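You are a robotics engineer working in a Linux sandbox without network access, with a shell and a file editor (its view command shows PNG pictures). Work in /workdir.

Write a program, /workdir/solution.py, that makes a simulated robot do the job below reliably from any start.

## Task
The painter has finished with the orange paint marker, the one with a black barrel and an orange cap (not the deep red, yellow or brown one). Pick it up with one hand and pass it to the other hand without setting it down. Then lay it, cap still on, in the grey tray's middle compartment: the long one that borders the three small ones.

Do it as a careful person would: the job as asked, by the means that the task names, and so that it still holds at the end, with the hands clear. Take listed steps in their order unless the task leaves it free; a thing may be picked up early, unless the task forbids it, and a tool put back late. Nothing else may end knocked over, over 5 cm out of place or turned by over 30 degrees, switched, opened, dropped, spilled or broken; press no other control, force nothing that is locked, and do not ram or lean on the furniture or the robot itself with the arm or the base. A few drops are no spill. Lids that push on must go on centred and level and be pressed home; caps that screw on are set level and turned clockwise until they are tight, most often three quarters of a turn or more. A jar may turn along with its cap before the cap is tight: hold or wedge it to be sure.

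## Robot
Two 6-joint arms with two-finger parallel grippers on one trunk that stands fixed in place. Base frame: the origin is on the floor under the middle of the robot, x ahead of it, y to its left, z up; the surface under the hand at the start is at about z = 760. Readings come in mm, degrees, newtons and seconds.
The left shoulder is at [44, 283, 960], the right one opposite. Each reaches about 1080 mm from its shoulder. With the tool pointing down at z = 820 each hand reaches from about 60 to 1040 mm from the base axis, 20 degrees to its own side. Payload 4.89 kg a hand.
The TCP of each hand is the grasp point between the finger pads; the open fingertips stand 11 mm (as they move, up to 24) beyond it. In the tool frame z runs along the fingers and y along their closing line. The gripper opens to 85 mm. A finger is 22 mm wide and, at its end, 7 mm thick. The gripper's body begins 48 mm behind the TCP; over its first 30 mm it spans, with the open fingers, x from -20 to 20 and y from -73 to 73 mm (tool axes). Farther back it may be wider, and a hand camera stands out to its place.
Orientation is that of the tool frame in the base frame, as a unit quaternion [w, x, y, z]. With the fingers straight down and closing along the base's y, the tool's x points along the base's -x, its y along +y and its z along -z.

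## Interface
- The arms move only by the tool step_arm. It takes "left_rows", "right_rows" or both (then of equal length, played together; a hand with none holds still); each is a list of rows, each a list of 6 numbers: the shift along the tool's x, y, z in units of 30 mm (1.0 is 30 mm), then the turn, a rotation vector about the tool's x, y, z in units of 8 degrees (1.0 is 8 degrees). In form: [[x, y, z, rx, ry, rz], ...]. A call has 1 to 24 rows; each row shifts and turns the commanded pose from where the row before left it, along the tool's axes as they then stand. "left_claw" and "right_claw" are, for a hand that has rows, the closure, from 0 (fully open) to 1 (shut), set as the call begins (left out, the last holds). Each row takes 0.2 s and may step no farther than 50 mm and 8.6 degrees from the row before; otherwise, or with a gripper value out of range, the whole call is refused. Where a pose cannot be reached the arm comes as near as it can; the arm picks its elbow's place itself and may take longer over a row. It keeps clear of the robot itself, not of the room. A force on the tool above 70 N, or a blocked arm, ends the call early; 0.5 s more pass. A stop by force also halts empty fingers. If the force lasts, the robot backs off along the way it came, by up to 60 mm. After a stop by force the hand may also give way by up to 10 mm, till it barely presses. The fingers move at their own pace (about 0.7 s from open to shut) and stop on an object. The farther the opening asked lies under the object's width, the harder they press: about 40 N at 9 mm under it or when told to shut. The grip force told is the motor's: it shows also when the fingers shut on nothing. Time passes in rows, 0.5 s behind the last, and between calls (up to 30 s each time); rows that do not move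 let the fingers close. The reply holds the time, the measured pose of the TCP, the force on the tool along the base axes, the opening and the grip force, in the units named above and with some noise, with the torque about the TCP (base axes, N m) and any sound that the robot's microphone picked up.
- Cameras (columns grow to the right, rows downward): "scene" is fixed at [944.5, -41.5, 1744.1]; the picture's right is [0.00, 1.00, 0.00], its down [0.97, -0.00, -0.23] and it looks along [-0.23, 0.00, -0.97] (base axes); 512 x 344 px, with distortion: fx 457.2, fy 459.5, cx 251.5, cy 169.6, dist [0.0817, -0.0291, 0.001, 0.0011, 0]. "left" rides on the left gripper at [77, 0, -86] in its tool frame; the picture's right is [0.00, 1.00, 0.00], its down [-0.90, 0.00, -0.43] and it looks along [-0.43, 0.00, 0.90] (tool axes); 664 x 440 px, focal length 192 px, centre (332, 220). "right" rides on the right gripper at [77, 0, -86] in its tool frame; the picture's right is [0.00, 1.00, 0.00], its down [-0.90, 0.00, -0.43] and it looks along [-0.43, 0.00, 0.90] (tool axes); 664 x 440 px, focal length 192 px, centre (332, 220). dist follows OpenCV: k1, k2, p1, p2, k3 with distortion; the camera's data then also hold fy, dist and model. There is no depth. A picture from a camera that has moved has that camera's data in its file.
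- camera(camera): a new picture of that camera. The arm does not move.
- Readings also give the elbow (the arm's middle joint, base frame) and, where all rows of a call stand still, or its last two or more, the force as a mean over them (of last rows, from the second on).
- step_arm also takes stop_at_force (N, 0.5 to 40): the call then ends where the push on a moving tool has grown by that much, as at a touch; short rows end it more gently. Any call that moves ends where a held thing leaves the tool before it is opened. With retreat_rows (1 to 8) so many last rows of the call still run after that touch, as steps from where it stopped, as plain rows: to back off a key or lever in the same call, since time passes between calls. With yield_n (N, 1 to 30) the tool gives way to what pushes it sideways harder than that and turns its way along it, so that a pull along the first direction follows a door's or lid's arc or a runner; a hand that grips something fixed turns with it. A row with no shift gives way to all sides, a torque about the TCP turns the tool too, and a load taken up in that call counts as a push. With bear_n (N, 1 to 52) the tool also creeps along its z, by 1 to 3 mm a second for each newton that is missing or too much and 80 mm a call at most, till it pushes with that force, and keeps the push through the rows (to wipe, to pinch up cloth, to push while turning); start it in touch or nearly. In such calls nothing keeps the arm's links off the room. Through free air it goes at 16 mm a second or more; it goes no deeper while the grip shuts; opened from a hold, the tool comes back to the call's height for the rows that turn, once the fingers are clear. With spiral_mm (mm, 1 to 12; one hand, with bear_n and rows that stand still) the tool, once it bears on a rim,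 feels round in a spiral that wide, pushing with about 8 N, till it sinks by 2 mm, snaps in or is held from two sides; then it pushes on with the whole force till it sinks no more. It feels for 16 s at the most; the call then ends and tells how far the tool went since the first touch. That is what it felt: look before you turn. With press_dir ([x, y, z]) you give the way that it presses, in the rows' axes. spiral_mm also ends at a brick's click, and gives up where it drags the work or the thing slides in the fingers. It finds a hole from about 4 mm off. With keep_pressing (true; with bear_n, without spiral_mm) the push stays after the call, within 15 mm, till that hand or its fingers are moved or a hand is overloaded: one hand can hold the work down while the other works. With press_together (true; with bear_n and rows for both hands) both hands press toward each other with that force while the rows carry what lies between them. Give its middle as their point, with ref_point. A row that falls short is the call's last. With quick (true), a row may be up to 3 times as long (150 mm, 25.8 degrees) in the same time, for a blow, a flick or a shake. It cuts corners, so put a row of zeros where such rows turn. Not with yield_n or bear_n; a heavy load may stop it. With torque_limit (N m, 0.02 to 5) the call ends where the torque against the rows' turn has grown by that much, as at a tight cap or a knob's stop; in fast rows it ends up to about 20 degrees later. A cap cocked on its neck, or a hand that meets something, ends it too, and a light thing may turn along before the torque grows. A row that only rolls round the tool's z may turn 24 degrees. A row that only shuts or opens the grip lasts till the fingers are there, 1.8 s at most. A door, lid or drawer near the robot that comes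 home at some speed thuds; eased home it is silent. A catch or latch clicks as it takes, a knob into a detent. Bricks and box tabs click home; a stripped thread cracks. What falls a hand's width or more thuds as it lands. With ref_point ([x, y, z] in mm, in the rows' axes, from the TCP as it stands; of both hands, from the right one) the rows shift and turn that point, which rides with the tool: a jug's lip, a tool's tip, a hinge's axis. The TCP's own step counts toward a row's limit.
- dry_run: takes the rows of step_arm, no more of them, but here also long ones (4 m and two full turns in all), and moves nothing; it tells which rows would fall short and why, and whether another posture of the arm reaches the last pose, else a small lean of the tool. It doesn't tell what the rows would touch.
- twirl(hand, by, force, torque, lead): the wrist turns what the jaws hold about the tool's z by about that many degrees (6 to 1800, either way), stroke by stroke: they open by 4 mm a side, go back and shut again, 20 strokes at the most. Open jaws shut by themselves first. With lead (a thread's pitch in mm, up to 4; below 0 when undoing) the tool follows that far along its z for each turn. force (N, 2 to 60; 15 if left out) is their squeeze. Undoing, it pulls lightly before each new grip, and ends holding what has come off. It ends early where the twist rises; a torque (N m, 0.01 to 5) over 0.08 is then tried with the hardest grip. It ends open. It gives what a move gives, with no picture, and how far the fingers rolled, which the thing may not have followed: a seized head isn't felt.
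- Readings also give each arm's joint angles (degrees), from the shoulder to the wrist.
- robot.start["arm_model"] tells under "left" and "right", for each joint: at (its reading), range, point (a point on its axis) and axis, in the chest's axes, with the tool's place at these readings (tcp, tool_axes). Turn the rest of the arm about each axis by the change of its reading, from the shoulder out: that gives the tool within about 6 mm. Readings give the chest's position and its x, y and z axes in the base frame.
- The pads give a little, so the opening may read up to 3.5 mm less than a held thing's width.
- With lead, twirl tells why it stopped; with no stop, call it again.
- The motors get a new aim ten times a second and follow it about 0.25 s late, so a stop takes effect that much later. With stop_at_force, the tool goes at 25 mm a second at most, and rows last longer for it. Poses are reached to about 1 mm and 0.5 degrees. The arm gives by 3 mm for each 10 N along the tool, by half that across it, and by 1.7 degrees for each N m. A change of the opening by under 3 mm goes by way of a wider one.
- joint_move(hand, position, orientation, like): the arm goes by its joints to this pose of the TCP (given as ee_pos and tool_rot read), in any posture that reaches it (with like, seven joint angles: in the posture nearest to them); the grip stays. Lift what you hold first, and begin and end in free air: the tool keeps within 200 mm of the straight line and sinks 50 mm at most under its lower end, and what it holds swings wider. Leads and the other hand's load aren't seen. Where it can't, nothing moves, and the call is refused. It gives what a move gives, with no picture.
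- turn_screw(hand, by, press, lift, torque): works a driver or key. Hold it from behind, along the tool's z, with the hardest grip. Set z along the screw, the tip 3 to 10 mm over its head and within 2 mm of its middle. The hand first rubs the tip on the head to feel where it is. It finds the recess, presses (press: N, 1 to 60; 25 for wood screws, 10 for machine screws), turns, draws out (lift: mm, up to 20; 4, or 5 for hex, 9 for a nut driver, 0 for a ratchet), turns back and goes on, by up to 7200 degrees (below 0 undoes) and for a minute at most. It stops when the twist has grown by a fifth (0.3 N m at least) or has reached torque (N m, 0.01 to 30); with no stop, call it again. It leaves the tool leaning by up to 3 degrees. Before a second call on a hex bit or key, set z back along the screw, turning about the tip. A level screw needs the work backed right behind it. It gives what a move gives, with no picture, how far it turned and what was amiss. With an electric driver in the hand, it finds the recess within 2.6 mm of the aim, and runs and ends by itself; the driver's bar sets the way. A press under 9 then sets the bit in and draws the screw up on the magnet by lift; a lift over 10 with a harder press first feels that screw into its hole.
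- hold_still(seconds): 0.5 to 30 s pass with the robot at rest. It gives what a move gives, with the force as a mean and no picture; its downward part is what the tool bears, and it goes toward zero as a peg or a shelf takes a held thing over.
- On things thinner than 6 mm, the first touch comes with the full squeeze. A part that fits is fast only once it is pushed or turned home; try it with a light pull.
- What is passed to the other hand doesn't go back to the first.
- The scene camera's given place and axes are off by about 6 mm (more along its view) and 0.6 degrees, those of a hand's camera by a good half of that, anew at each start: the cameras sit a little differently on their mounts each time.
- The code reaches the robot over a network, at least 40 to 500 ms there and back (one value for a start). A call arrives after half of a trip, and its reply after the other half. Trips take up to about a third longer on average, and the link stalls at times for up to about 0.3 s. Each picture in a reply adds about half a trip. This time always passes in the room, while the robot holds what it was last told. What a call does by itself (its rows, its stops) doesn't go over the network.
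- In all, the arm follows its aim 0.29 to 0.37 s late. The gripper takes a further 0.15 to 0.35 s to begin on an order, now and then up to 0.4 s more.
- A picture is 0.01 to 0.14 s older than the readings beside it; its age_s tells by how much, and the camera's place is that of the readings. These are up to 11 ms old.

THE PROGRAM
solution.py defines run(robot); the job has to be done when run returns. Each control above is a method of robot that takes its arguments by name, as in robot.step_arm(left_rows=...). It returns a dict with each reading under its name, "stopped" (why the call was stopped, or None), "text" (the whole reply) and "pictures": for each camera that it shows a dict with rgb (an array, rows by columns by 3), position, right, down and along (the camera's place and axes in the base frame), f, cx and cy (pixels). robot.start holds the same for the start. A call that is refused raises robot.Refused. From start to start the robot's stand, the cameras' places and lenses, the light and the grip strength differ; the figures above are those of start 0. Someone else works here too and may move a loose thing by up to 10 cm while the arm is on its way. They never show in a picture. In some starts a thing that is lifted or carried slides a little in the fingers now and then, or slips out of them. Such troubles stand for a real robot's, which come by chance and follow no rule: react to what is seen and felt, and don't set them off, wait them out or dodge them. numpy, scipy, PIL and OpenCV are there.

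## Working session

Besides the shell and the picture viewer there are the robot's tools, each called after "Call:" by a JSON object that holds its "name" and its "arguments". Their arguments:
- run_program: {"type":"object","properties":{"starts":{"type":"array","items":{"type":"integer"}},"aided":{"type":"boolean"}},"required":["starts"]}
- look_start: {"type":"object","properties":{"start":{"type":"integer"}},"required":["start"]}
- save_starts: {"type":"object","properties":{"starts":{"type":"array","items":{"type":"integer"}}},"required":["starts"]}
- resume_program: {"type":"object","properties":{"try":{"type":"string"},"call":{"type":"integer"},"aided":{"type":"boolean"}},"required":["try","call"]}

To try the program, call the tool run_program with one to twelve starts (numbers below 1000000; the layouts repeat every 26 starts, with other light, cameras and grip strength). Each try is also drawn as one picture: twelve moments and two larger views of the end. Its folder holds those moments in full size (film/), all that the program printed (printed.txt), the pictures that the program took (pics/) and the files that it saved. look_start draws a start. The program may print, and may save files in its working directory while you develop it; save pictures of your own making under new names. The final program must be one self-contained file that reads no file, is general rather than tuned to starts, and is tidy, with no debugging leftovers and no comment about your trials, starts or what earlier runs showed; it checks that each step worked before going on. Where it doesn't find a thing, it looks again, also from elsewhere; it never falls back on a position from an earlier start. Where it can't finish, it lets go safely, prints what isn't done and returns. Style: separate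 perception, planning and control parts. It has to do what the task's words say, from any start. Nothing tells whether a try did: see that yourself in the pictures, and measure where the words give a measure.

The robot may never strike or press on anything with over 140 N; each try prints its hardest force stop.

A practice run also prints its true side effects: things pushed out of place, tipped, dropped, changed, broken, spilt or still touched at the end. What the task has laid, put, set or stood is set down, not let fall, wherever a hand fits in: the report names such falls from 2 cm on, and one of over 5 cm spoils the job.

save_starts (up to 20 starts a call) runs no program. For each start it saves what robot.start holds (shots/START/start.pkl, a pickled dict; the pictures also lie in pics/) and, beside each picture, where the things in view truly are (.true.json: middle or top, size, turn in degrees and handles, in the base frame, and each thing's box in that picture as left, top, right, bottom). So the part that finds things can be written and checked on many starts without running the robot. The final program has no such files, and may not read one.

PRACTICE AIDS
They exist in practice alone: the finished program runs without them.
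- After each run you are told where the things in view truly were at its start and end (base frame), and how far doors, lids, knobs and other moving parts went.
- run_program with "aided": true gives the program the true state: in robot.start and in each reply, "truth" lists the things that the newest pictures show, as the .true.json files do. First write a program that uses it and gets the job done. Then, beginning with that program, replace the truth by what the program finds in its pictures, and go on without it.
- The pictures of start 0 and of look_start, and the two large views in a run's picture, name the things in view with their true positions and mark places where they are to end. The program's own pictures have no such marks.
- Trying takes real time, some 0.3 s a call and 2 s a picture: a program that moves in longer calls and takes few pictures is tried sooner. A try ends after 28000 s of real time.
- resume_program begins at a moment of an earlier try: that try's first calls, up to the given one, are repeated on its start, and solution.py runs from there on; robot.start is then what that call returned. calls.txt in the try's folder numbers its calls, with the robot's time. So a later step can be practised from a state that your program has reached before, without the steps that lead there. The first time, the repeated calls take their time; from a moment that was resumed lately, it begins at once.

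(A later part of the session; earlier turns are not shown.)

Call:
{"name": "run_program", "arguments": {"starts": [0], "aided": true}}

```text
start 0: the program ran to its end; ended at 24 s after 22 calls; force stops 0; side effects: none; picture: runs/004_start0/film.png
truly, at the start (base frame, mm): orange paint marker middle [898.0, 156.0, 767.0], turned -123.0 degrees; tray top [960.0, -94.0, 764.0], turned 0.0 degrees; drawing pencil middle [620.0, -150.0, 764.0], turned -90.0 degrees; ruler middle [550.0, -150.0, 761.0], turned -90.0 degrees; title card middle [725.0, -225.0, 762.0]; ink pad middle [760.0, -375.0, 768.0], turned -90.0 degrees; paper test strip middle [812.0, 169.0, 761.0]; pink marker cap middle [828.0, 311.0, 768.0], turned 147.0 degrees; eraser middle [750.0, -120.0, 766.0], turned -164.0 degrees; pink paint marker middle [856.0, 261.0, 766.0], turned -110.0 degrees; plum paint marker middle [794.0, 412.0, 767.0], turned -125.0 degrees; white paint marker middle [808.0, 399.0, 768.0], turned -155.0 degrees; stained backing sheet middle [826.0, 380.0, 760.0]; yellow paint marker middle [893.0, 206.0, 767.0], turned -123.0 degrees; daisy sketch card middle [740.0, -35.0, 762.0]; wooden stamp middle [885.0, -415.0, 791.0], turned -10.0 degrees
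truly, at the end (base frame, mm): orange paint marker middle [898.0, 156.0, 767.0], turned -123.0 degrees; tray top [960.0, -94.0, 764.0], turned 0.0 degrees; gold metallic marker middle [928.0, 94.0, 767.0], turned -124.0 degrees; gold marker cap middle [902.0, 54.0, 768.0], turned -124.0 degrees; yellow paint marker middle [893.0, 206.0, 767.0], turned -123.0 degrees; paper test strip middle [812.0, 169.0, 761.0]; eraser middle [750.0, -120.0, 766.0], turned -164.0 degrees; orange marker cap middle [924.0, 197.0, 767.0], turned -123.0 degrees; daisy sketch card middle [740.0, -35.0, 762.0]; red paint marker middle [925.0, 225.0, 767.0], turned -126.0 degrees; green paint marker middle [969.0, 211.0, 767.0], turned -106.0 degrees; white gel pen middle [1013.0, 126.0, 766.0], turned -152.0 degrees; sky blue paint marker middle [992.0, 193.0, 767.0], turned -111.0 degrees; pink paint marker middle [856.0, 261.0, 766.0], turned -110.0 degrees; yellow marker cap middle [920.0, 246.0, 767.0], turned -123.0 degrees; slate grey paint marker middle [1005.0, 185.0, 767.0], turned -112.0 degrees
{'stopped': None, 'text': 'every row is in reach', 'every row is in reach': '', 'truth': [{'name': 'orange paint marker', 'centre': [898.0, 156.0, 767.0], 'size': [12.0, 12.0, 124.0], 'yaw': -123.0, 'tilt': 89, 'foot_top_z': [760.0, 774.0]}, {'name': 'tray', 'top': [960.0, -94.0, 764.0], 'size': [212.0, 42.0], 'yaw': 0.0}, {'name': 'gold metallic marker', 'centre': [928.0, 94.0, 767.0], 'size': [15.0, 15.0, 124.0], 'yaw': -124.0, 'tilt': 90, 'foot_top_z': [760.0, 775.0]}, {'name': 'gold marker cap', 'centre': [902.0, 54.0, 768.0], 'size': [15.0, 14.0, 40.0], 'yaw': -124.0, 'tilt': 90, 'foot_top_z': [760.0, 776.0]}, {'name': 'yellow paint marker', 'centre': [893.0, 206.0, 767.0], 'size':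 [12.0, 12.0, 124.0], 'yaw': -123.0, 'tilt': 89, 'foot_top_z': [760.0, 774.0]}, {'name': 'paper test strip', 'centre': [812.0, 169.0, 761.0], 'corners': [[826.0, 90.0, 760.0], [820.0, 248.0, 760.0], [799.0, 248.0, 760.0], [804.0, 90.0, 760.0]], 'top_z': 762.0}, {'name': 'eraser', 'centre': [750.0, -120.0, 766.0], 'size': [62.0, 22.0, 12.0], 'yaw': -164.0, 'tilt': 0, 'foot_top_z': [760.0, 772.0]}, {'name': 'orange marker cap', 'centre': [924.0, 197.0, 767.0], 'size': [14.0, 15.0, 40.0], 'yaw': -123.0, 'tilt': 89, 'foot_top_z': [760.0, 774.0]}, {'name': 'daisy sketch card', 'centre': [740.0, -35.0, 762.0], 'corners': [[795.0, -3.0, 760.0], [691.0, 6.0, 760.0], [684.0, -67.0, 760.0], [789.0, -76.0, 760.0]], 'top_z': 763.0}, {'name': 'red paint marker', 'centre': [925.0, 225.0, 767.0], 'size': [12.0, 12.0, 124.0], 'yaw': -126.0, 'tilt': 89, 'foot_top_z': [760.0, 774.0]}, {'name': 'green paint marker', 'centre': [969.0, 211.0, 767.0], 'size': [12.0, 12.0, 124.0], 'yaw': -106.0, 'tilt': 89, 'foot_top_z': [760.0, 774.0]}, {'name': 'white gel pen', 'centre': [1013.0, 126.0, 766.0], 'size': [10.0, 10.0, 132.0], 'yaw': -152.0, 'tilt': 89, 'foot_top_z': [760.0, 772.0]}, {'name': 'sky blue paint marker', 'centre': [992.0, 193.0, 767.0], 'size': [12.0, 12.0, 124.0], 'yaw': -111.0, 'tilt': 89, 'foot_top_z': [760.0, 774.0]}, {'name': 'pink paint marker', 'centre': [856.0, 261.0, 766.0], 'size': [12.0, 12.0, 124.0], 'yaw': -110.0, 'tilt': 90, 'foot_top_z': [760.0, 773.0]}, {'name': 'yellow marker cap', 'centre': [920.0, 246.0, 767.0], 'size': [14.0, 15.0, 40.0], 'yaw': -123.0, 'tilt': 89, 'foot_top_z': [760.0, 774.0]}, {'name': 'slate grey paint marker', 'centre': [1005.0, 185.0, 767.0], 'size': [12.0, 12.0, 124.0], 'yaw': -112.0, 'tilt': 89, 'foot_top_z': [760.0, 774.0]}], 'pictures':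 {}}
```

```bash
cd /workdir; head -40 runs/004_start0/printed.txt | cut -c1-200; cat > dev/show.py <<'E'
import sys,pickle,cv2,numpy as np
# show.py out scale cols files...
out,sc,cols=sys.argv[1],float(sys.argv[2]),int(sys.argv[3]); ims=[]
for f in sys.argv[4:]:
    if f.endswith('pkl'):
        im=list(pickle.load(open(f,'rb'))['pictures'].values())[0]['rgb'][:,:,::-1]
    else: im=cv2.imread(f)
    im=cv2.resize(im,(int(664*sc),int(440*sc)),interpolation=cv2.INTER_CUBIC)
    cv2.putText(im,f.split('/')[-1],(5,18),0,0.6,(0,255,0),2); ims.append(im)
while len(ims)%cols: ims.append(ims[0]*0)
cv2.imwrite(out,np.vstack([np.hstack(ims[i:i+cols]) for i in range(0,len(ims),cols)]))
E
R=runs/004_start0; python3 dev/show.py dev/a.png 1.4 2 $R/l{0,1,2,3}.pkl; python3 dev/show.py dev/b.png 1.4 2 $R/r{0,1,2,3}.pkl
```

```text
go 9 None 2.5 []
   left [837.5 156.8 917.7] err [-0.5  0.8  0.7] 0.11 85.3 0.0 [0.2, -0.6, -0.4] [9.3, 50.0, 0.0, 50.9, 100.7, 90.0, 9.3]
   right [808.8 -93.  916. ] err [-1.2  1.   2. ] 0.32 85.3 0.0 [-0.3, -0.3, 0.2] [15.8, 41.6, 0.0, 73.7, 134.3, 95.5, 14.7]
taken
dict_keys(['stopped', 'text', 'clock', 'left_ee_pos', 'left_tool_rot', 'left_force', 'left_ft_torque', 'left_grip_width', 'left_finger_force', 'left_joint angles', 'left_elbow', 'right_ee_pos', 'right
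go 8 None 5.8 []
   right [902.8 -94.  872.4] err [ 2.8  0.  -1.6] 0.39 85.3 0.1 [-0.1, -0.2, 1.0] [13.8, 55.9, 0.0, 53.9, 129.5, 94.4, 12.9]
   left [876.  121.  866.8] err [-0.2 -1.5 -0.2] 0.36 85.3 0.1 [1.0, 0.0, 0.3] [11.3, 60.6, 0.0, 38.2, 99.1, 90.3, 68.4]
go 2 None 8.5 []
   right [899.6 -93.3 843.6] err [-0.4  0.7 -0.4] 0.14 17.0 0.2 [1.0, 0.2, 0.8] [14.0, 57.4, 0.0, 55.3, 132.0, 94.9, 13.3]
   left [877.6 121.5 820.9] err [ 1.4 -1.  -1.1] 0.29 85.3 0.1 [-0.3, 0.7, 0.1] [11.1, 63.0, 0.0, 40.3, 103.2, 89.7, 68.0]
go 6 None 11.8 []
   right [738.6 -94.  863.5] err [-1.4  0.  -0.5] 0.44 84.9 0.1 [0.5, -0.5, -0.1] [21.2, 48.1, 0.0, 103.6, 210.1, 108.1, 11.2]
   left [873.2 119.3 823. ] err [-0.3  1.   1. ] 0.41 25.1 0.1 [0.0, 0.5, 0.4] [11.3, 62.3, 0.0, 41.4, 103.5, 89.7, 68.2]
go 1 None 14.0 []
   left [873.2 118.5 822.3] err [-0.3  0.2  0.3] 0.26 68.0 0.1 [-0.3, 0.2, 0.4] [11.5, 62.1, 0.0, 41.8, 104.2, 90.2, 68.4]
go 1 None 15.6 []
   left [873.2 118.4 822.3] err [-0.3  0.1  0.3] 0.45 50.6 0.1 [0.0, 0.2, -0.2] [11.5, 62.1, 0.0, 41.8, 104.2, 90.2, 68.9]
go 1 None 17.2 []
   left [873.2 118.5 821.3] err [-0.3  0.2 -0.7] 0.29 33.7 0.1 [0.0, -0.2, 0.6] [11.5, 62.6, 0.0, 41.0, 103.3, 90.1, 68.4]
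go 1 None 18.7 []
   left [874.3 117.6 822.4] err [ 0.8 -0.7  0.4] 0.23 29.5 0.1 [0.3, 0.1, 1.0] [11.6, 62.4, 0.0, 41.3, 103.9, 90.2, 68.5]
go 1 None 20.3 []
   left [872.9 118.5 821.8] err [-0.6  0.2 -0.2] 0.43 20.9 0.1 [0.1, -0.5, -0.4] [11.3, 62.3, 0.0, 41.5, 103.7, 89.6, 68.2]
go 1 None 21.9 []
   left [872.9 118.4 821.8] err [-0.6  0.1 -0.2] 0.29 12.6 0.1 [0.3, -0.9, 0.4] [11.5, 62.4, 0.0, 41.2, 103.4, 90.1, 68.4]
go 1 None 23.4 []
   left [874.1 118.1 822. ] err [ 0.6 -0.2  0. ] 0.37 0.1 32.1 [0.0, 0.6, -0.2] [11.5, 62.3, 0.0, 41.6, 104.1, 90.2, 68.6]
{'stopped': None, 'text': 'every row is in reach', 'every row is in reach': '', 'truth': [{'name': 'orange paint marker', 'centre': [898.0, 156.0, 767.0], 'size': [12.0, 12.0, 124.0], 'yaw': -123.0, '
```

View /workdir/dev/a.png

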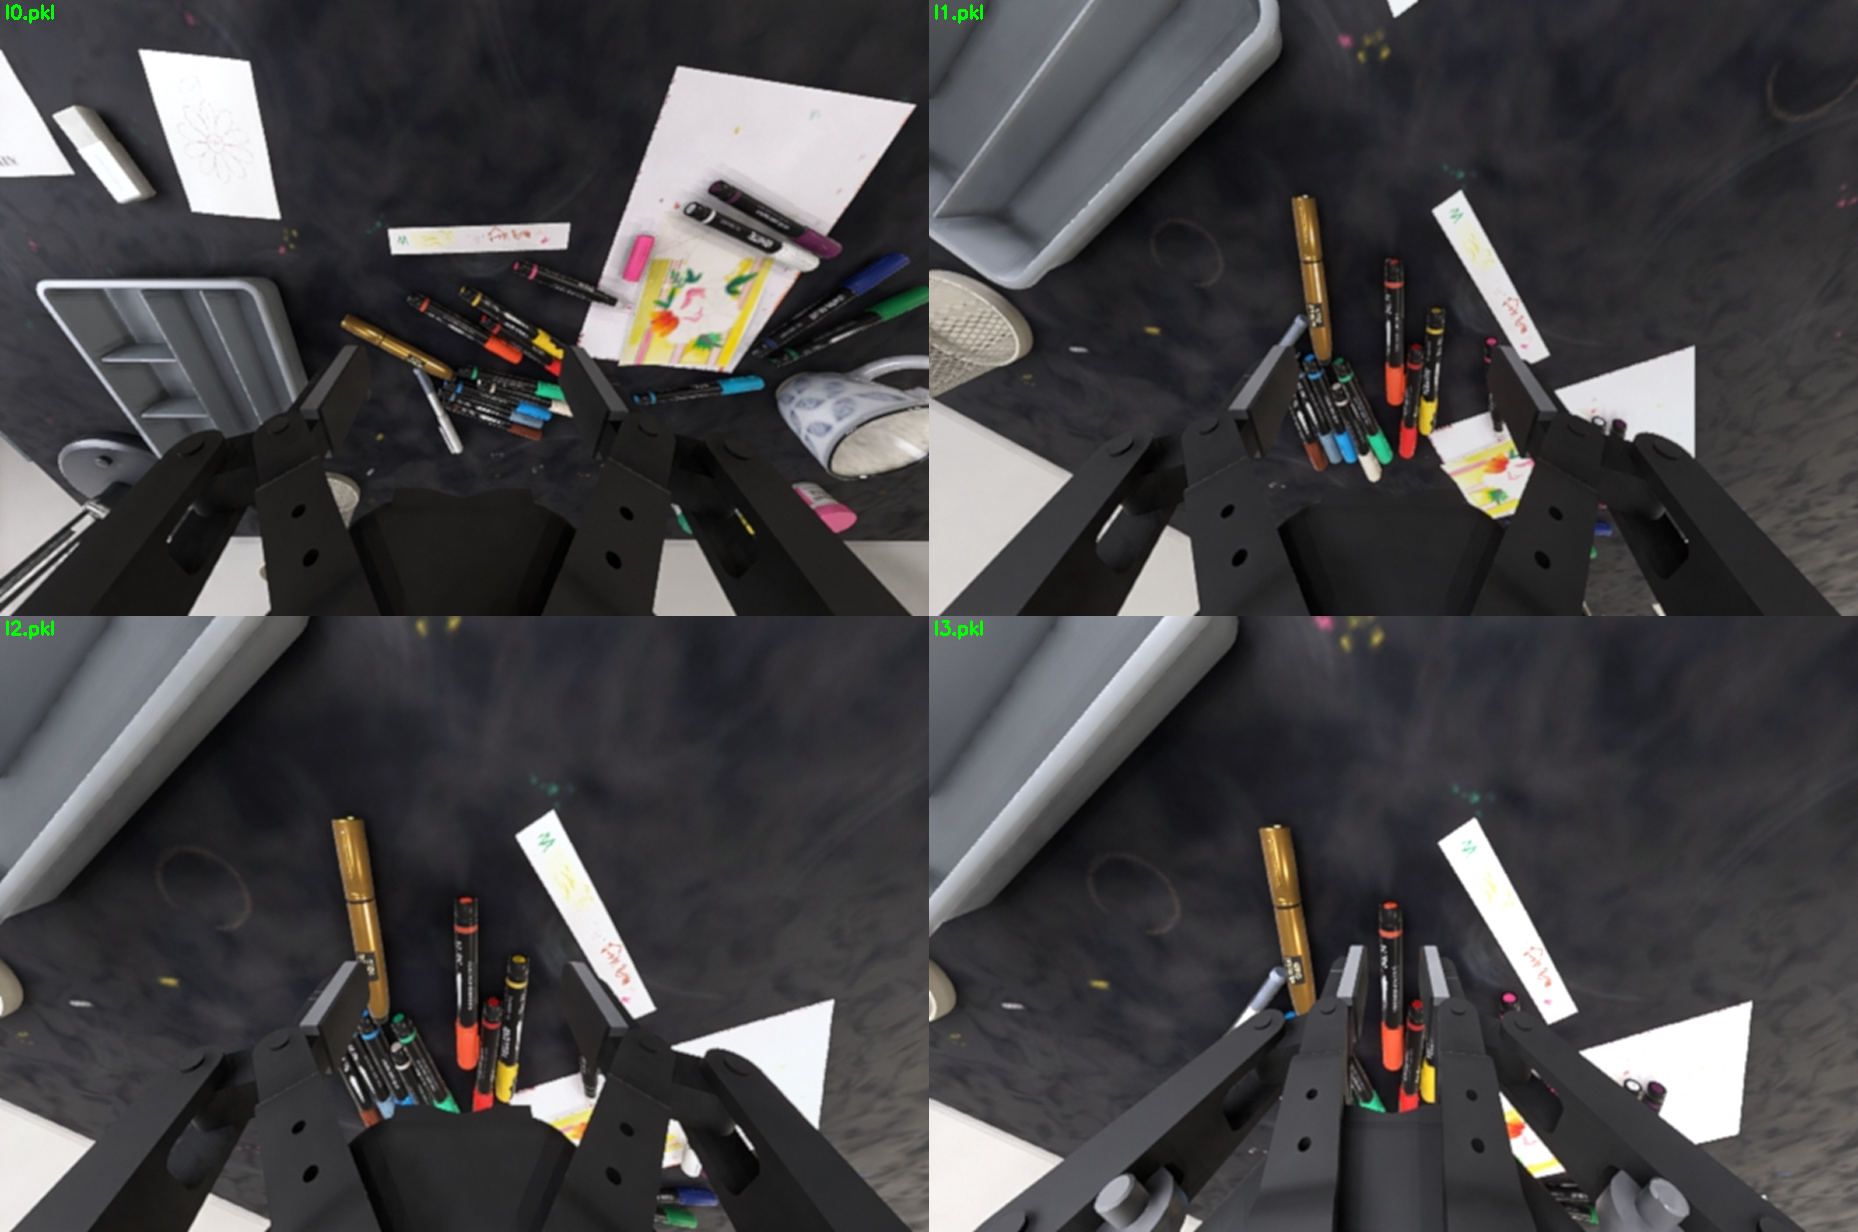

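View /workdir/dev/b.png

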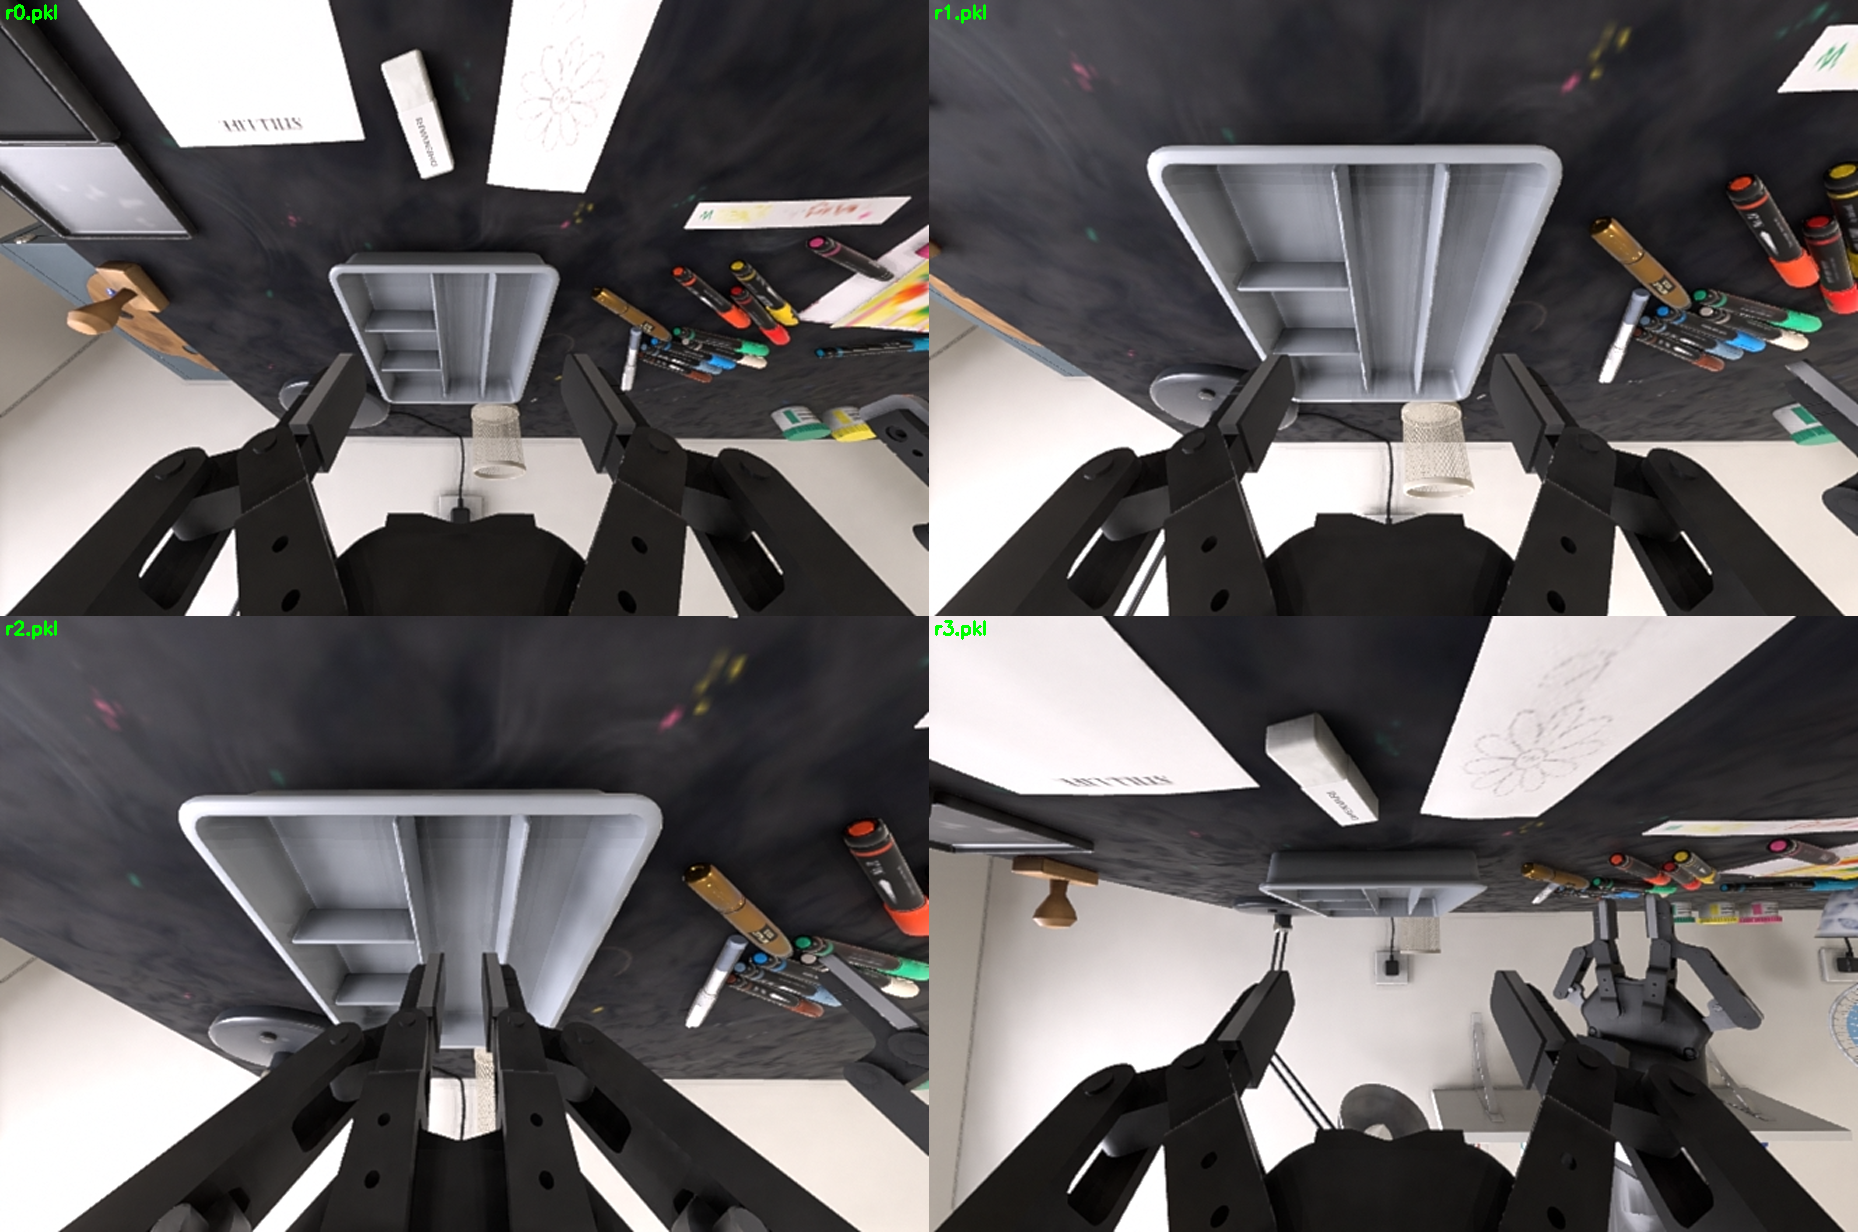

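View /workdir/runs/004_start0/film.png

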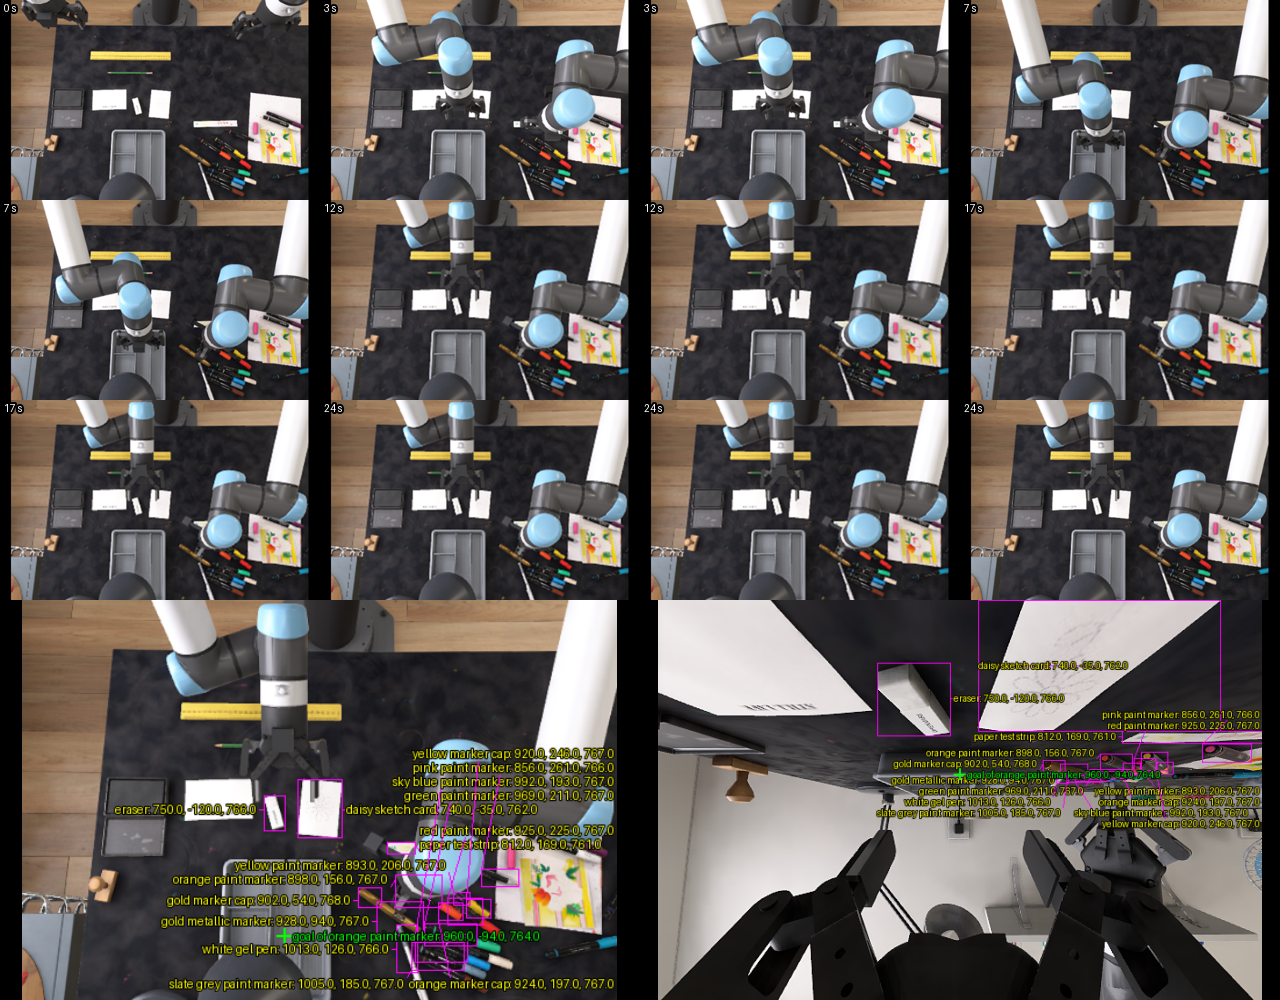

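```bash
cd /workdir; cat > dev/lib0.py <<'E'
import pickle, numpy as np
from scipy.spatial.transform import Rotation as Rot
def pose(r,h):
    w,x,y,z=r[h+'_tool_rot']; return np.array(r[h+'_ee_pos'],float),Rot.from_quat([x,y,z,w]).as_matrix()
def ori(yaw=0,pitch=0,roll=0):
    return Rot.from_euler('ZXY',[yaw,roll,180-pitch],degrees=True).as_matrix()
def hv(a): return np.array([np.cos(np.radians(a)),np.sin(np.radians(a)),0])
def rows(p0,R0,p1,R1,n):
    rv=Rot.from_matrix(R0.T@R1).as_rotvec(); out=[]
    for i in range(n):
        R=R0@Rot.from_rotvec(rv*i/n).as_matrix()
        out.append([float(v) for v in np.r_[R.T@(p1-p0)/n/30,np.degrees(rv)/n/8]])
    return out
class B:
    def __init__(s,robot): s.robot=robot; s.r=robot.start; s.n=0; s.T={}; s.up(robot.start)
    def up(s,r):
        for t in r.get('truth',[]): s.T[t['name']]=t
    def go(s,mm=40,claw={},extra={},**tg):
        n=1
        for h,(p,R) in tg.items():
            p0,R0=pose(s.r,h)
            n=max(n,int(np.ceil(np.linalg.norm(np.array(p)-p0)/mm)),int(np.ceil(np.degrees(Rot.from_matrix(R0.T@R).magnitude())/8)))
        n=min(n,24)
        kw=dict(extra)
        for h,(p,R) in tg.items():
            kw[h+'_rows']=rows(*pose(s.r,h),np.array(p,float),R,n)
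            if h in claw: kw[h+'_claw']=claw[h]
        s.r=s.robot.step_arm(**kw)
        print('go',n,s.r['stopped'],s.r['clock'],[l for l in s.r['text'].split('\n') if not l.startswith(('left','right','chest','clock'))])
        for h,(p,R) in tg.items():
            p0,R0=pose(s.r,h); print('  ',h,p0,'err',np.round(p0-p,1),round(np.degrees(Rot.from_matrix(R0.T@R).magnitude()),2),s.r[h+'_grip_width'],s.r[h+'_finger_force'],s.r[h+'_force'],s.r[h+'_joint angles'])
        return s.r
    def claw(s,h,c,n=1):
        s.r=s.robot.step_arm(**{h+'_rows':[[0]*6]*n,h+'_claw':c})
        print('claw',h,c,s.r['stopped'],s.r['clock'],[(s.r[k+'_ee_pos'],s.r[k+'_grip_width'],s.r[k+'_finger_force'],s.r[k+'_force']) for k in ('left','right')])
    def snap(s,c,tag):
        r=dict(s.r); r.update(s.robot.camera(camera=c)); s.up(r)
        pickle.dump(r,open(f'{tag}.pkl','wb'))
        print('snap',tag,[(n,s.T[n]['centre'],s.T[n]['yaw'],s.T[n]['tilt']) for n in ('orange paint marker','orange marker cap','marker tray') if n in s.T]); return r
E
cat dev/lib0.py > solution.py; cat >> solution.py <<'E'
def marker(b):
    t=b.T['orange paint marker']; m=np.array(t['centre'])
    if 'orange marker cap' in b.T:
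        d=np.array(b.T['orange marker cap']['centre'])-m; yaw=np.degrees(np.arctan2(d[1],d[0]))
    else: yaw=57
    return m,yaw
def run(robot):
    b=B(robot)
    for i,(yaw,pitch,dx) in enumerate([(-50,0,0),(0,20,40),(50,0,0)]):
        b.go(left=([700+dx,230,900],ori(yaw,pitch)),right=([700+dx,-200,900],ori(yaw,pitch)))
        b.snap('left',f'cl{i}'); b.snap('right',f'cr{i}')
    m,yaw=marker(b); t=np.array(b.T['tray']['top'])
    b.go(left=(m-42*hv(yaw)+[0,0,100],ori(yaw)),right=(t+[-90,0,130],ori(0,15)))
    b.snap('left','l1'); b.snap('right','r1')
    m,yaw=marker(b)
    b.go(left=(m-42*hv(yaw)+[0,0,50],ori(yaw)),right=([600,-200,880],ori(90,28)),claw={'left':0.65})
    b.snap('left','l2')
    m,yaw=marker(b); g=m-42*hv(yaw)
    b.go(left=([g[0],g[1],800],ori(yaw)))
    b.go(mm=4,left=([g[0],g[1],778],ori(yaw)),extra=dict(stop_at_force=4))
    p,R=pose(b.r,'left')
    b.go(left=(p+[0,0,2.5],R))
    b.snap('left','l3')
    b.claw('left',1.0)
    b.snap('left','l4')
    p,R=pose(b.r,'left'); dz=p[2]-767
    b.go(mm=15,left=(p+[0,0,40],R))
    b.snap('left','l5')
    H=np.array([600,130,p[2]+40])
    b.go(left=(H,ori(-90)))
    b.snap('left','l6')
    cap=H+[0,-90,-dz]
    b.go(right=(cap+[-70,-20,10],ori(0,45)))
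    b.snap('right','r2'); b.snap('scene','s2')
    R=ori(90,28); G=H+[0,-48,-dz]-R[:,2]*13
    b.go(right=(G-R[:,2]*70,R),claw={'right':0.55})
    b.snap('right','r3');b.snap('left','l7')
    b.go(mm=15,right=(G,R),extra=dict(stop_at_force=5))
    b.snap('right','r4');b.snap('left','l8');b.snap('scene','s3')
    b.claw('right',1.0)
    b.claw('left',0.55)
    p,RL=pose(b.r,'left')
    b.go(mm=20,left=(p+[0,20,60],RL))
    b.snap('right','r5')
    t=np.array(b.T['tray']['top'])
    R=ori(0,28)
    b.go(right=([t[0]-200,t[1],830],R),left=([t[0]-230,t[1]+150,850],ori(-90,40)),claw={'left':0})
    b.snap('right','r6');b.snap('left','l9')
    t=np.array(b.T['tray']['top'])
    b.go(right=([t[0]-35,t[1],830],R),left=([t[0]-50,t[1]+150,860],ori(-70,30)))
    b.snap('right','r7');b.snap('left','l10')
    t=np.array(b.T['tray']['top'])
    b.go(mm=5,right=([t[0]-35,t[1],780],R),extra=dict(stop_at_force=5))
    b.snap('right','r8');b.snap('left','l11')
    p,_=pose(b.r,'right')
    b.go(right=(p+[0,0,2],R))
    b.claw('right',0.75)
    b.go(mm=15,right=(p+[0,0,60],R))
    b.snap('right','r9')
    b.go(right=(t+[-90,0,130],ori(0,15)),left=([650,300,950],ori(0)),claw={'right':0})
    b.snap('right','r10');b.snap('scene','s4')
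E
```

```text
(no output)
```

Call:
{"name": "run_program", "arguments": {"starts": [0], "aided": true}}

```text
start 0: the program ran to its end; ended at 62 s after 54 calls; force stops 0; side effects: none; picture: runs/005_start0/film.png
truly, at the start (base frame, mm): orange paint marker middle [898.0, 156.0, 767.0], turned -123.0 degrees; tray top [960.0, -94.0, 764.0], turned 0.0 degrees; drawing pencil middle [620.0, -150.0, 764.0], turned -90.0 degrees; ruler middle [550.0, -150.0, 761.0], turned -90.0 degrees; title card middle [725.0, -225.0, 762.0]; ink pad middle [760.0, -375.0, 768.0], turned -90.0 degrees; paper test strip middle [812.0, 169.0, 761.0]; pink marker cap middle [828.0, 311.0, 768.0], turned 147.0 degrees; eraser middle [750.0, -120.0, 766.0], turned -164.0 degrees; pink paint marker middle [856.0, 261.0, 766.0], turned -110.0 degrees; plum paint marker middle [794.0, 412.0, 767.0], turned -125.0 degrees; white paint marker middle [808.0, 399.0, 768.0], turned -155.0 degrees; stained backing sheet middle [826.0, 380.0, 760.0]; yellow paint marker middle [893.0, 206.0, 767.0], turned -123.0 degrees; daisy sketch card middle [740.0, -35.0, 762.0]; wooden stamp middle [885.0, -415.0, 791.0], turned -10.0 degrees
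truly, at the end (base frame, mm): orange paint marker middle [942.0, -92.0, 771.0], turned 0.0 degrees; tray top [960.0, -93.0, 764.0], turned 0.0 degrees; orange marker cap middle [894.0, -93.0, 771.0], turned 0.0 degrees; marker tray middle [960.0, -109.0, 777.0], turned 0.0 degrees; eraser middle [750.0, -120.0, 766.0], turned -164.0 degrees; gold marker cap middle [902.0, 54.0, 768.0], turned -124.0 degrees; daisy sketch card middle [740.0, -35.0, 762.0]; title card middle [725.0, -225.0, 762.0]; gold metallic marker middle [928.0, 94.0, 767.0], turned -124.0 degrees; plum paint marker middle [794.0, 412.0, 767.0], turned -125.0 degrees; pink marker cap middle [828.0, 311.0, 768.0], turned 147.0 degrees; white paint marker middle [808.0, 399.0, 768.0], turned -155.0 degrees; stained backing sheet middle [826.0, 380.0, 760.0]; pink paint marker middle [856.0, 261.0, 766.0], turned -110.0 degrees; paper test strip middle [812.0, 169.0, 761.0]; white gel pen middle [1013.0, 126.0, 766.0], turned -152.0 degrees
 57.2, 144.2, 96.5, 12.2]
   left [909.3  57.8 859.3] err [-0.7  1.8 -0.7] 0.69 84.8 0.1 [0.1, -0.8, -0.4] [7.8, 60.1, 0.0, 49.3, 124.2, 63.1, -58.5]
snap r7 [('orange paint marker', [940.0, -96.0, 804.0], 9.0, 89), ('orange marker cap', [892.0, -97.0, 805.0], 9.0, 89), ('marker tray', [960.0, -110.0, 777.0], 0.0, 0)]
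snap l10 [('orange paint marker', [940.0, -95.0, 804.0], 9.0, 89), ('orange marker cap', [892.0, -97.0, 805.0], 9.0, 89), ('marker tray', [960.0, -110.0, 777.0], 0.0, 0)]
go 10 stopped in row 10 (right hand): the force on the tool changed by as much as was asked; the commanded pose now lies on the row's line, as far along as the tool got 53.6 ["stopped in row 10 (right hand): the force on the tool changed by as much as was asked; the commanded pose now lies on the row's line, as far along as the tool got"]
   right [924.5 -92.2 793.5] err [-0.5  1.8 13.5] 0.28 12.4 39.5 [-0.1, -0.1, 1.1] [14.2, 62.8, 0.0, 56.5, 146.6, 96.6, 12.4]
snap r8 [('orange paint marker', [942.0, -92.0, 771.0], 16.0, 89), ('orange marker cap', [894.0, -93.0, 771.0], 18.0, 89), ('marker tray', [960.0, -110.0, 777.0], 0.0, 0)]
snap l11 [('orange paint marker', [942.0, -92.0, 771.0], 15.0, 89), ('orange marker cap', [894.0, -93.0, 771.0], 16.0, 89), ('marker tray', [960.0, -110.0, 777.0], 0.0, 0)]
go 1 None 55.2 []
   right [924.6 -93.6 794.3] err [ 0.1 -1.4 -1.2] 0.42 12.4 40.3 [0.9, -0.8, -0.8] [14.0, 62.7, 0.0, 56.8, 146.6, 96.4, 12.9]
claw right 0.75 None 56.5 [([909.2, 57.8, 859.3], 85.3, 0.1, [-0.8, 0.3, 0.2]), ([924.6, -93.5, 794.4], 21.0, 0.1, [0.3, 0.4, -0.2])]
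go 4 None 58.1 []
   right [923.  -88.9 854.8] err [-1.5  3.3  1.3] 0.26 21.0 0.1 [0.5, -0.6, -0.1] [14.4, 58.3, 0.0, 55.8, 141.4, 96.7, 12.6]
snap r9 [('orange paint marker', [942.0, -92.0, 771.0], 0.0, 89), ('orange marker cap', [894.0, -93.0, 771.0], 0.0, 89), ('marker tray', [960.0, -109.0, 777.0], 0.0, 0)]
go 10 None 61.2 []
   right [872.  -96.3 893.8] err [ 2.  -2.3 -0.2] 0.24 85.0 0.0 [0.0, 0.5, -0.8] [13.9, 52.0, 0.0, 55.7, 122.2, 93.6, 13.3]
   left [651.2 304.6 949.6] err [ 1.2  4.6 -0.4] 0.28 85.1 0.1 [0.0, 0.3, 0.1] [-1.8, 18.4, 0.0, 97.6, 116.1, 89.9, -1.6]
snap r10 [('orange paint marker', [942.0, -92.0, 771.0], 0.0, 89), ('orange marker cap', [894.0, -93.0, 771.0], 0.0, 89), ('marker tray', [960.0, -109.0, 777.0], 0.0, 0)]
snap s4 [('orange paint marker', [942.0, -92.0, 771.0], 0.0, 89), ('orange marker cap', [894.0, -93.0, 771.0], 0.0, 89), ('marker tray', [960.0, -109.0, 777.0], 0.0, 0)]
```

```bash
cd /workdir; R=runs/005_start0; sed 's/orange paint marker/M/; s/orange marker cap/C/; s/, (.marker tray.*//' $R/printed.txt | sed -n 16,72p | cut -c1-175;  python3 dev/show.py dev/a.png 0.9 3 $R/{l4,l6,r2,r3,l8,r4,r5,r6,l9,r7,r8,l11}.pkl
```

```text
go 7 None 10.6 []
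   left [877.8 121.2 866.1] err [ 2.7  0.4 -0.9] 0.54 85.3 0.1 [0.4, -0.2, -0.2] [11.3, 61.7, 0.0, 36.0, 97.2, 90.2, 68.0]
   right [869.5 -92.1 896.6] err [-0.5  1.9  2.6] 0.32 85.3 0.1 [-0.5, -0.1, -0.7] [14.3, 52.0, 0.0, 55.2, 121.5, 93.7, 13.8]
snap l1 [('M', [898.0, 156.0, 767.0], -123.0, 89), ('C', [924.0, 197.0, 767.0], -123.0, 89)
snap r1 [('M', [898.0, 156.0, 767.0], -123.0, 89), ('C', [924.0, 197.0, 767.0], -123.0, 89)
go 12 None 14.4 []
   left [873.8 119.2 815.9] err [-1.7 -1.3 -1.1] 0.38 29.6 0.1 [-0.3, 0.2, 0.4] [11.3, 62.5, 0.0, 42.0, 104.6, 89.7, 69.1]
   right [ 602.4 -201.6  876.2] err [ 2.4 -1.6 -3.8] 0.48 85.3 0.0 [-0.5, -0.7, -0.1] [-3.1, 20.3, 0.0, 112.6, 131.5, 62.0, -93.8]
snap l2 [('M', [898.0, 156.0, 767.0], -123.0, 89), ('C', [924.0, 197.0, 767.0], -123.0, 89)
go 1 None 15.7 []
   left [875.  121.  800.2] err [-0.5  0.5  0.2] 0.21 29.6 0.0 [0.1, -0.5, 0.1] [11.3, 63.6, 0.0, 42.2, 105.8, 90.1, 69.1]
go 6 stopped in row 6 (left hand): the force on the tool changed by as much as was asked; the commanded pose now lies on the row's line, as far along as the tool got 17.7 ["st
   left [876.  119.  783.6] err [ 0.5 -1.5  5.6] 0.41 29.6 0.1 [0.9, 0.8, 1.5] [11.4, 64.9, 0.0, 42.2, 107.0, 90.1, 68.7]
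go 1 None 18.7 []
   left [875.7 119.9 785.7] err [-0.3  0.9 -0.4] 0.0 29.6 0.1 [-0.5, -0.4, -0.6] [11.4, 64.7, 0.0, 42.2, 106.9, 90.1, 68.6]
snap l3 [('M', [898.0, 156.0, 767.0], -123.0, 89), ('C', [924.0, 197.0, 767.0], -123.0, 89)
claw left 1.0 None 20.6 [([875.7, 119.9, 785.6], 11.9, 39.7, [-0.6, 0.6, 1.9]), ([602.4, -201.6, 876.2], 85.3, 0.0, [0.2, 0.1, -0.9])]
snap l4 [('M', [899.0, 155.0, 767.0], -180.0, 89), ('C', [925.0, 196.0, 767.0], 179.0, 89)
go 3 None 22.3 []
   left [876.7 119.  827.2] err [ 1.  -0.9  1.6] 0.0 11.9 40.3 [0.4, -0.1, -0.7] [11.4, 62.7, 0.0, 39.9, 102.6, 90.2, 68.7]
snap l5 [('M', [899.0, 154.0, 808.0], -180.0, 89), ('C', [925.0, 195.0, 809.0], 179.0, 89)
go 19 None 27.2 []
   left [598.4 132.  823. ] err [-1.6  2.  -2.6] 0.44 11.9 39.7 [0.8, 0.0, 0.4] [15.5, 29.1, 0.0, 103.8, 133.3, 90.0, -74.4]
snap l6 [('M', [599.0, 90.0, 804.0], 43.0, 89), ('C', [600.0, 41.0, 805.0], 41.0, 90)
go 12 None 30.8 []
   right [529.2  20.2 817.2] err [-0.8  0.2  0.2] 0.31 85.3 0.0 [0.0, 0.4, -0.1] [41.3, 40.0, 0.0, 115.7, 192.9, 117.9, 31.9]
snap r2 [('M', [599.0, 90.0, 804.0], 45.0, 89), ('C', [600.0, 41.0, 805.0], 44.0, 89)
snap s2 [('M', [599.0, 90.0, 804.0], 45.0, 89), ('C', [600.0, 41.0, 805.0], 44.0, 90)
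go 12 None 34.5 []
   right [599.5  41.7 881.3] err [-0.5 -1.3  1. ] 0.26 38.3 0.1 [0.6, -0.7, -0.2] [20.8, 31.8, 0.0, 96.6, 138.8, 64.1, -66.9]
snap r3 [('M', [599.0, 90.0, 804.0], 45.0, 89), ('C', [600.0, 41.0, 805.0], 44.0, 90)
snap l7 [('M', [599.0, 90.0, 804.0], 45.0, 89), ('C', [600.0, 41.0, 805.0], 44.0, 90)
go 5 stopped in row 5 (right hand): the force on the tool changed by as much as was asked; the commanded pose now lies on the row's line, as far along as the tool got 38.7 ["s
   right [601.4  72.8 826.4] err [ 1.4 -3.1  7.9] 0.48 38.3 0.0 [0.8, -0.4, -0.2] [23.2, 38.9, 0.0, 95.0, 145.7, 64.0, -64.1]
snap r4 [('M', [599.0, 90.0, 804.0], 50.0, 89), ('C', [600.0, 42.0, 804.0], 49.0, 89)
snap l8 [('M', [599.0, 90.0, 804.0], 51.0, 89), ('C', [600.0, 42.0, 804.0], 50.0, 89)
snap s3 [('M', [599.0, 90.0, 804.0], 51.0, 89), ('C', [600.0, 42.0, 804.0], 50.0, 89)
claw right 1.0 None 41.1 [([599.5, 132.7, 822.5], 11.9, 39.8, [4.0, 1.4, -0.8]), ([600.6, 72.9, 826.3], 12.4, 39.8, [-3.7, 0.0, 0.3])]
claw left 0.55 None 42.7 [([598.4, 132.7, 822.3], 38.9, 0.0, [-0.4, 1.1, -0.3]), ([601.4, 72.9, 826.3], 12.4, 39.7, [0.8, -0.5, -0.8])]
go 4 None 44.3 []
   left [598.4 151.6 883.2] err [ 0.  -1.1  0.9] 0.0 38.9 0.0 [-0.2, -0.8, -0.1] [13.6, 22.8, 0.0, 102.7, 126.0, 90.0, -76.3]
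snap r5 [('M', [601.0, 91.0, 804.0], 74.0, 89), ('C', [602.0, 42.0, 804.0], 73.0, 89)
go 12 None 47.8 []
   right [760.9 -94.1 829.9] err [ 0.9 -0.1 -0.1] 0.5 12.4 40.0 [-0.5, 0.0, 0.2] [17.6, 42.8, 0.0, 91.7, 161.6, 98.3, 15.9]
   left [730.4  57.4 848.6] err [ 0.4  1.4 -1.4] 0.3 85.0 0.0 [0.5, -0.6, 0.1] [6.2, 42.3, 0.0, 87.1, 134.5, 50.4, -81.9]
snap r6 [('M', [778.0, -94.0, 807.0], 0.0, 89), ('C', [730.0, -95.0, 807.0], 0.0, 89)
snap l9 [('M', [778.0, -94.0, 807.0], 0.0, 89), ('C', [730.0, -95.0, 807.0], 0.0, 89)
go 5 None 50.3 []
   right [923.  -96.  826.6] err [-2.  -2.  -3.4] 0.28 12.4 39.7 [0.0, -0.7, -0.3] [14.0, 59.9, 0.0, 57.2, 144.2, 96.5, 12.2]
   left [909.3  57.8 859.3] err [-0.7  1.8 -0.7] 0.69 84.8 0.1 [0.1, -0.8, -0.4] [7.8, 60.1, 0.0, 49.3, 124.2, 63.1, -58.5]
snap r7 [('M', [940.0, -96.0, 804.0], 9.0, 89), ('C', [892.0, -97.0, 805.0], 9.0, 89)
snap l10 [('M', [940.0, -95.0, 804.0], 9.0, 89), ('C', [892.0, -97.0, 805.0], 9.0, 89)
go 10 stopped in row 10 (right hand): the force on the tool changed by as much as was asked; the commanded pose now lies on the row's line, as far along as the tool got 53.6 [
   right [924.5 -92.2 793.5] err [-0.5  1.8 13.5] 0.28 12.4 39.5 [-0.1, -0.1, 1.1] [14.2, 62.8, 0.0, 56.5, 146.6, 96.6, 12.4]
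snap r8 [('M', [942.0, -92.0, 771.0], 16.0, 89), ('C', [894.0, -93.0, 771.0], 18.0, 89)
snap l11 [('M', [942.0, -92.0, 771.0], 15.0, 89), ('C', [894.0, -93.0, 771.0], 16.0, 89)
go 1 None 55.2 []
```

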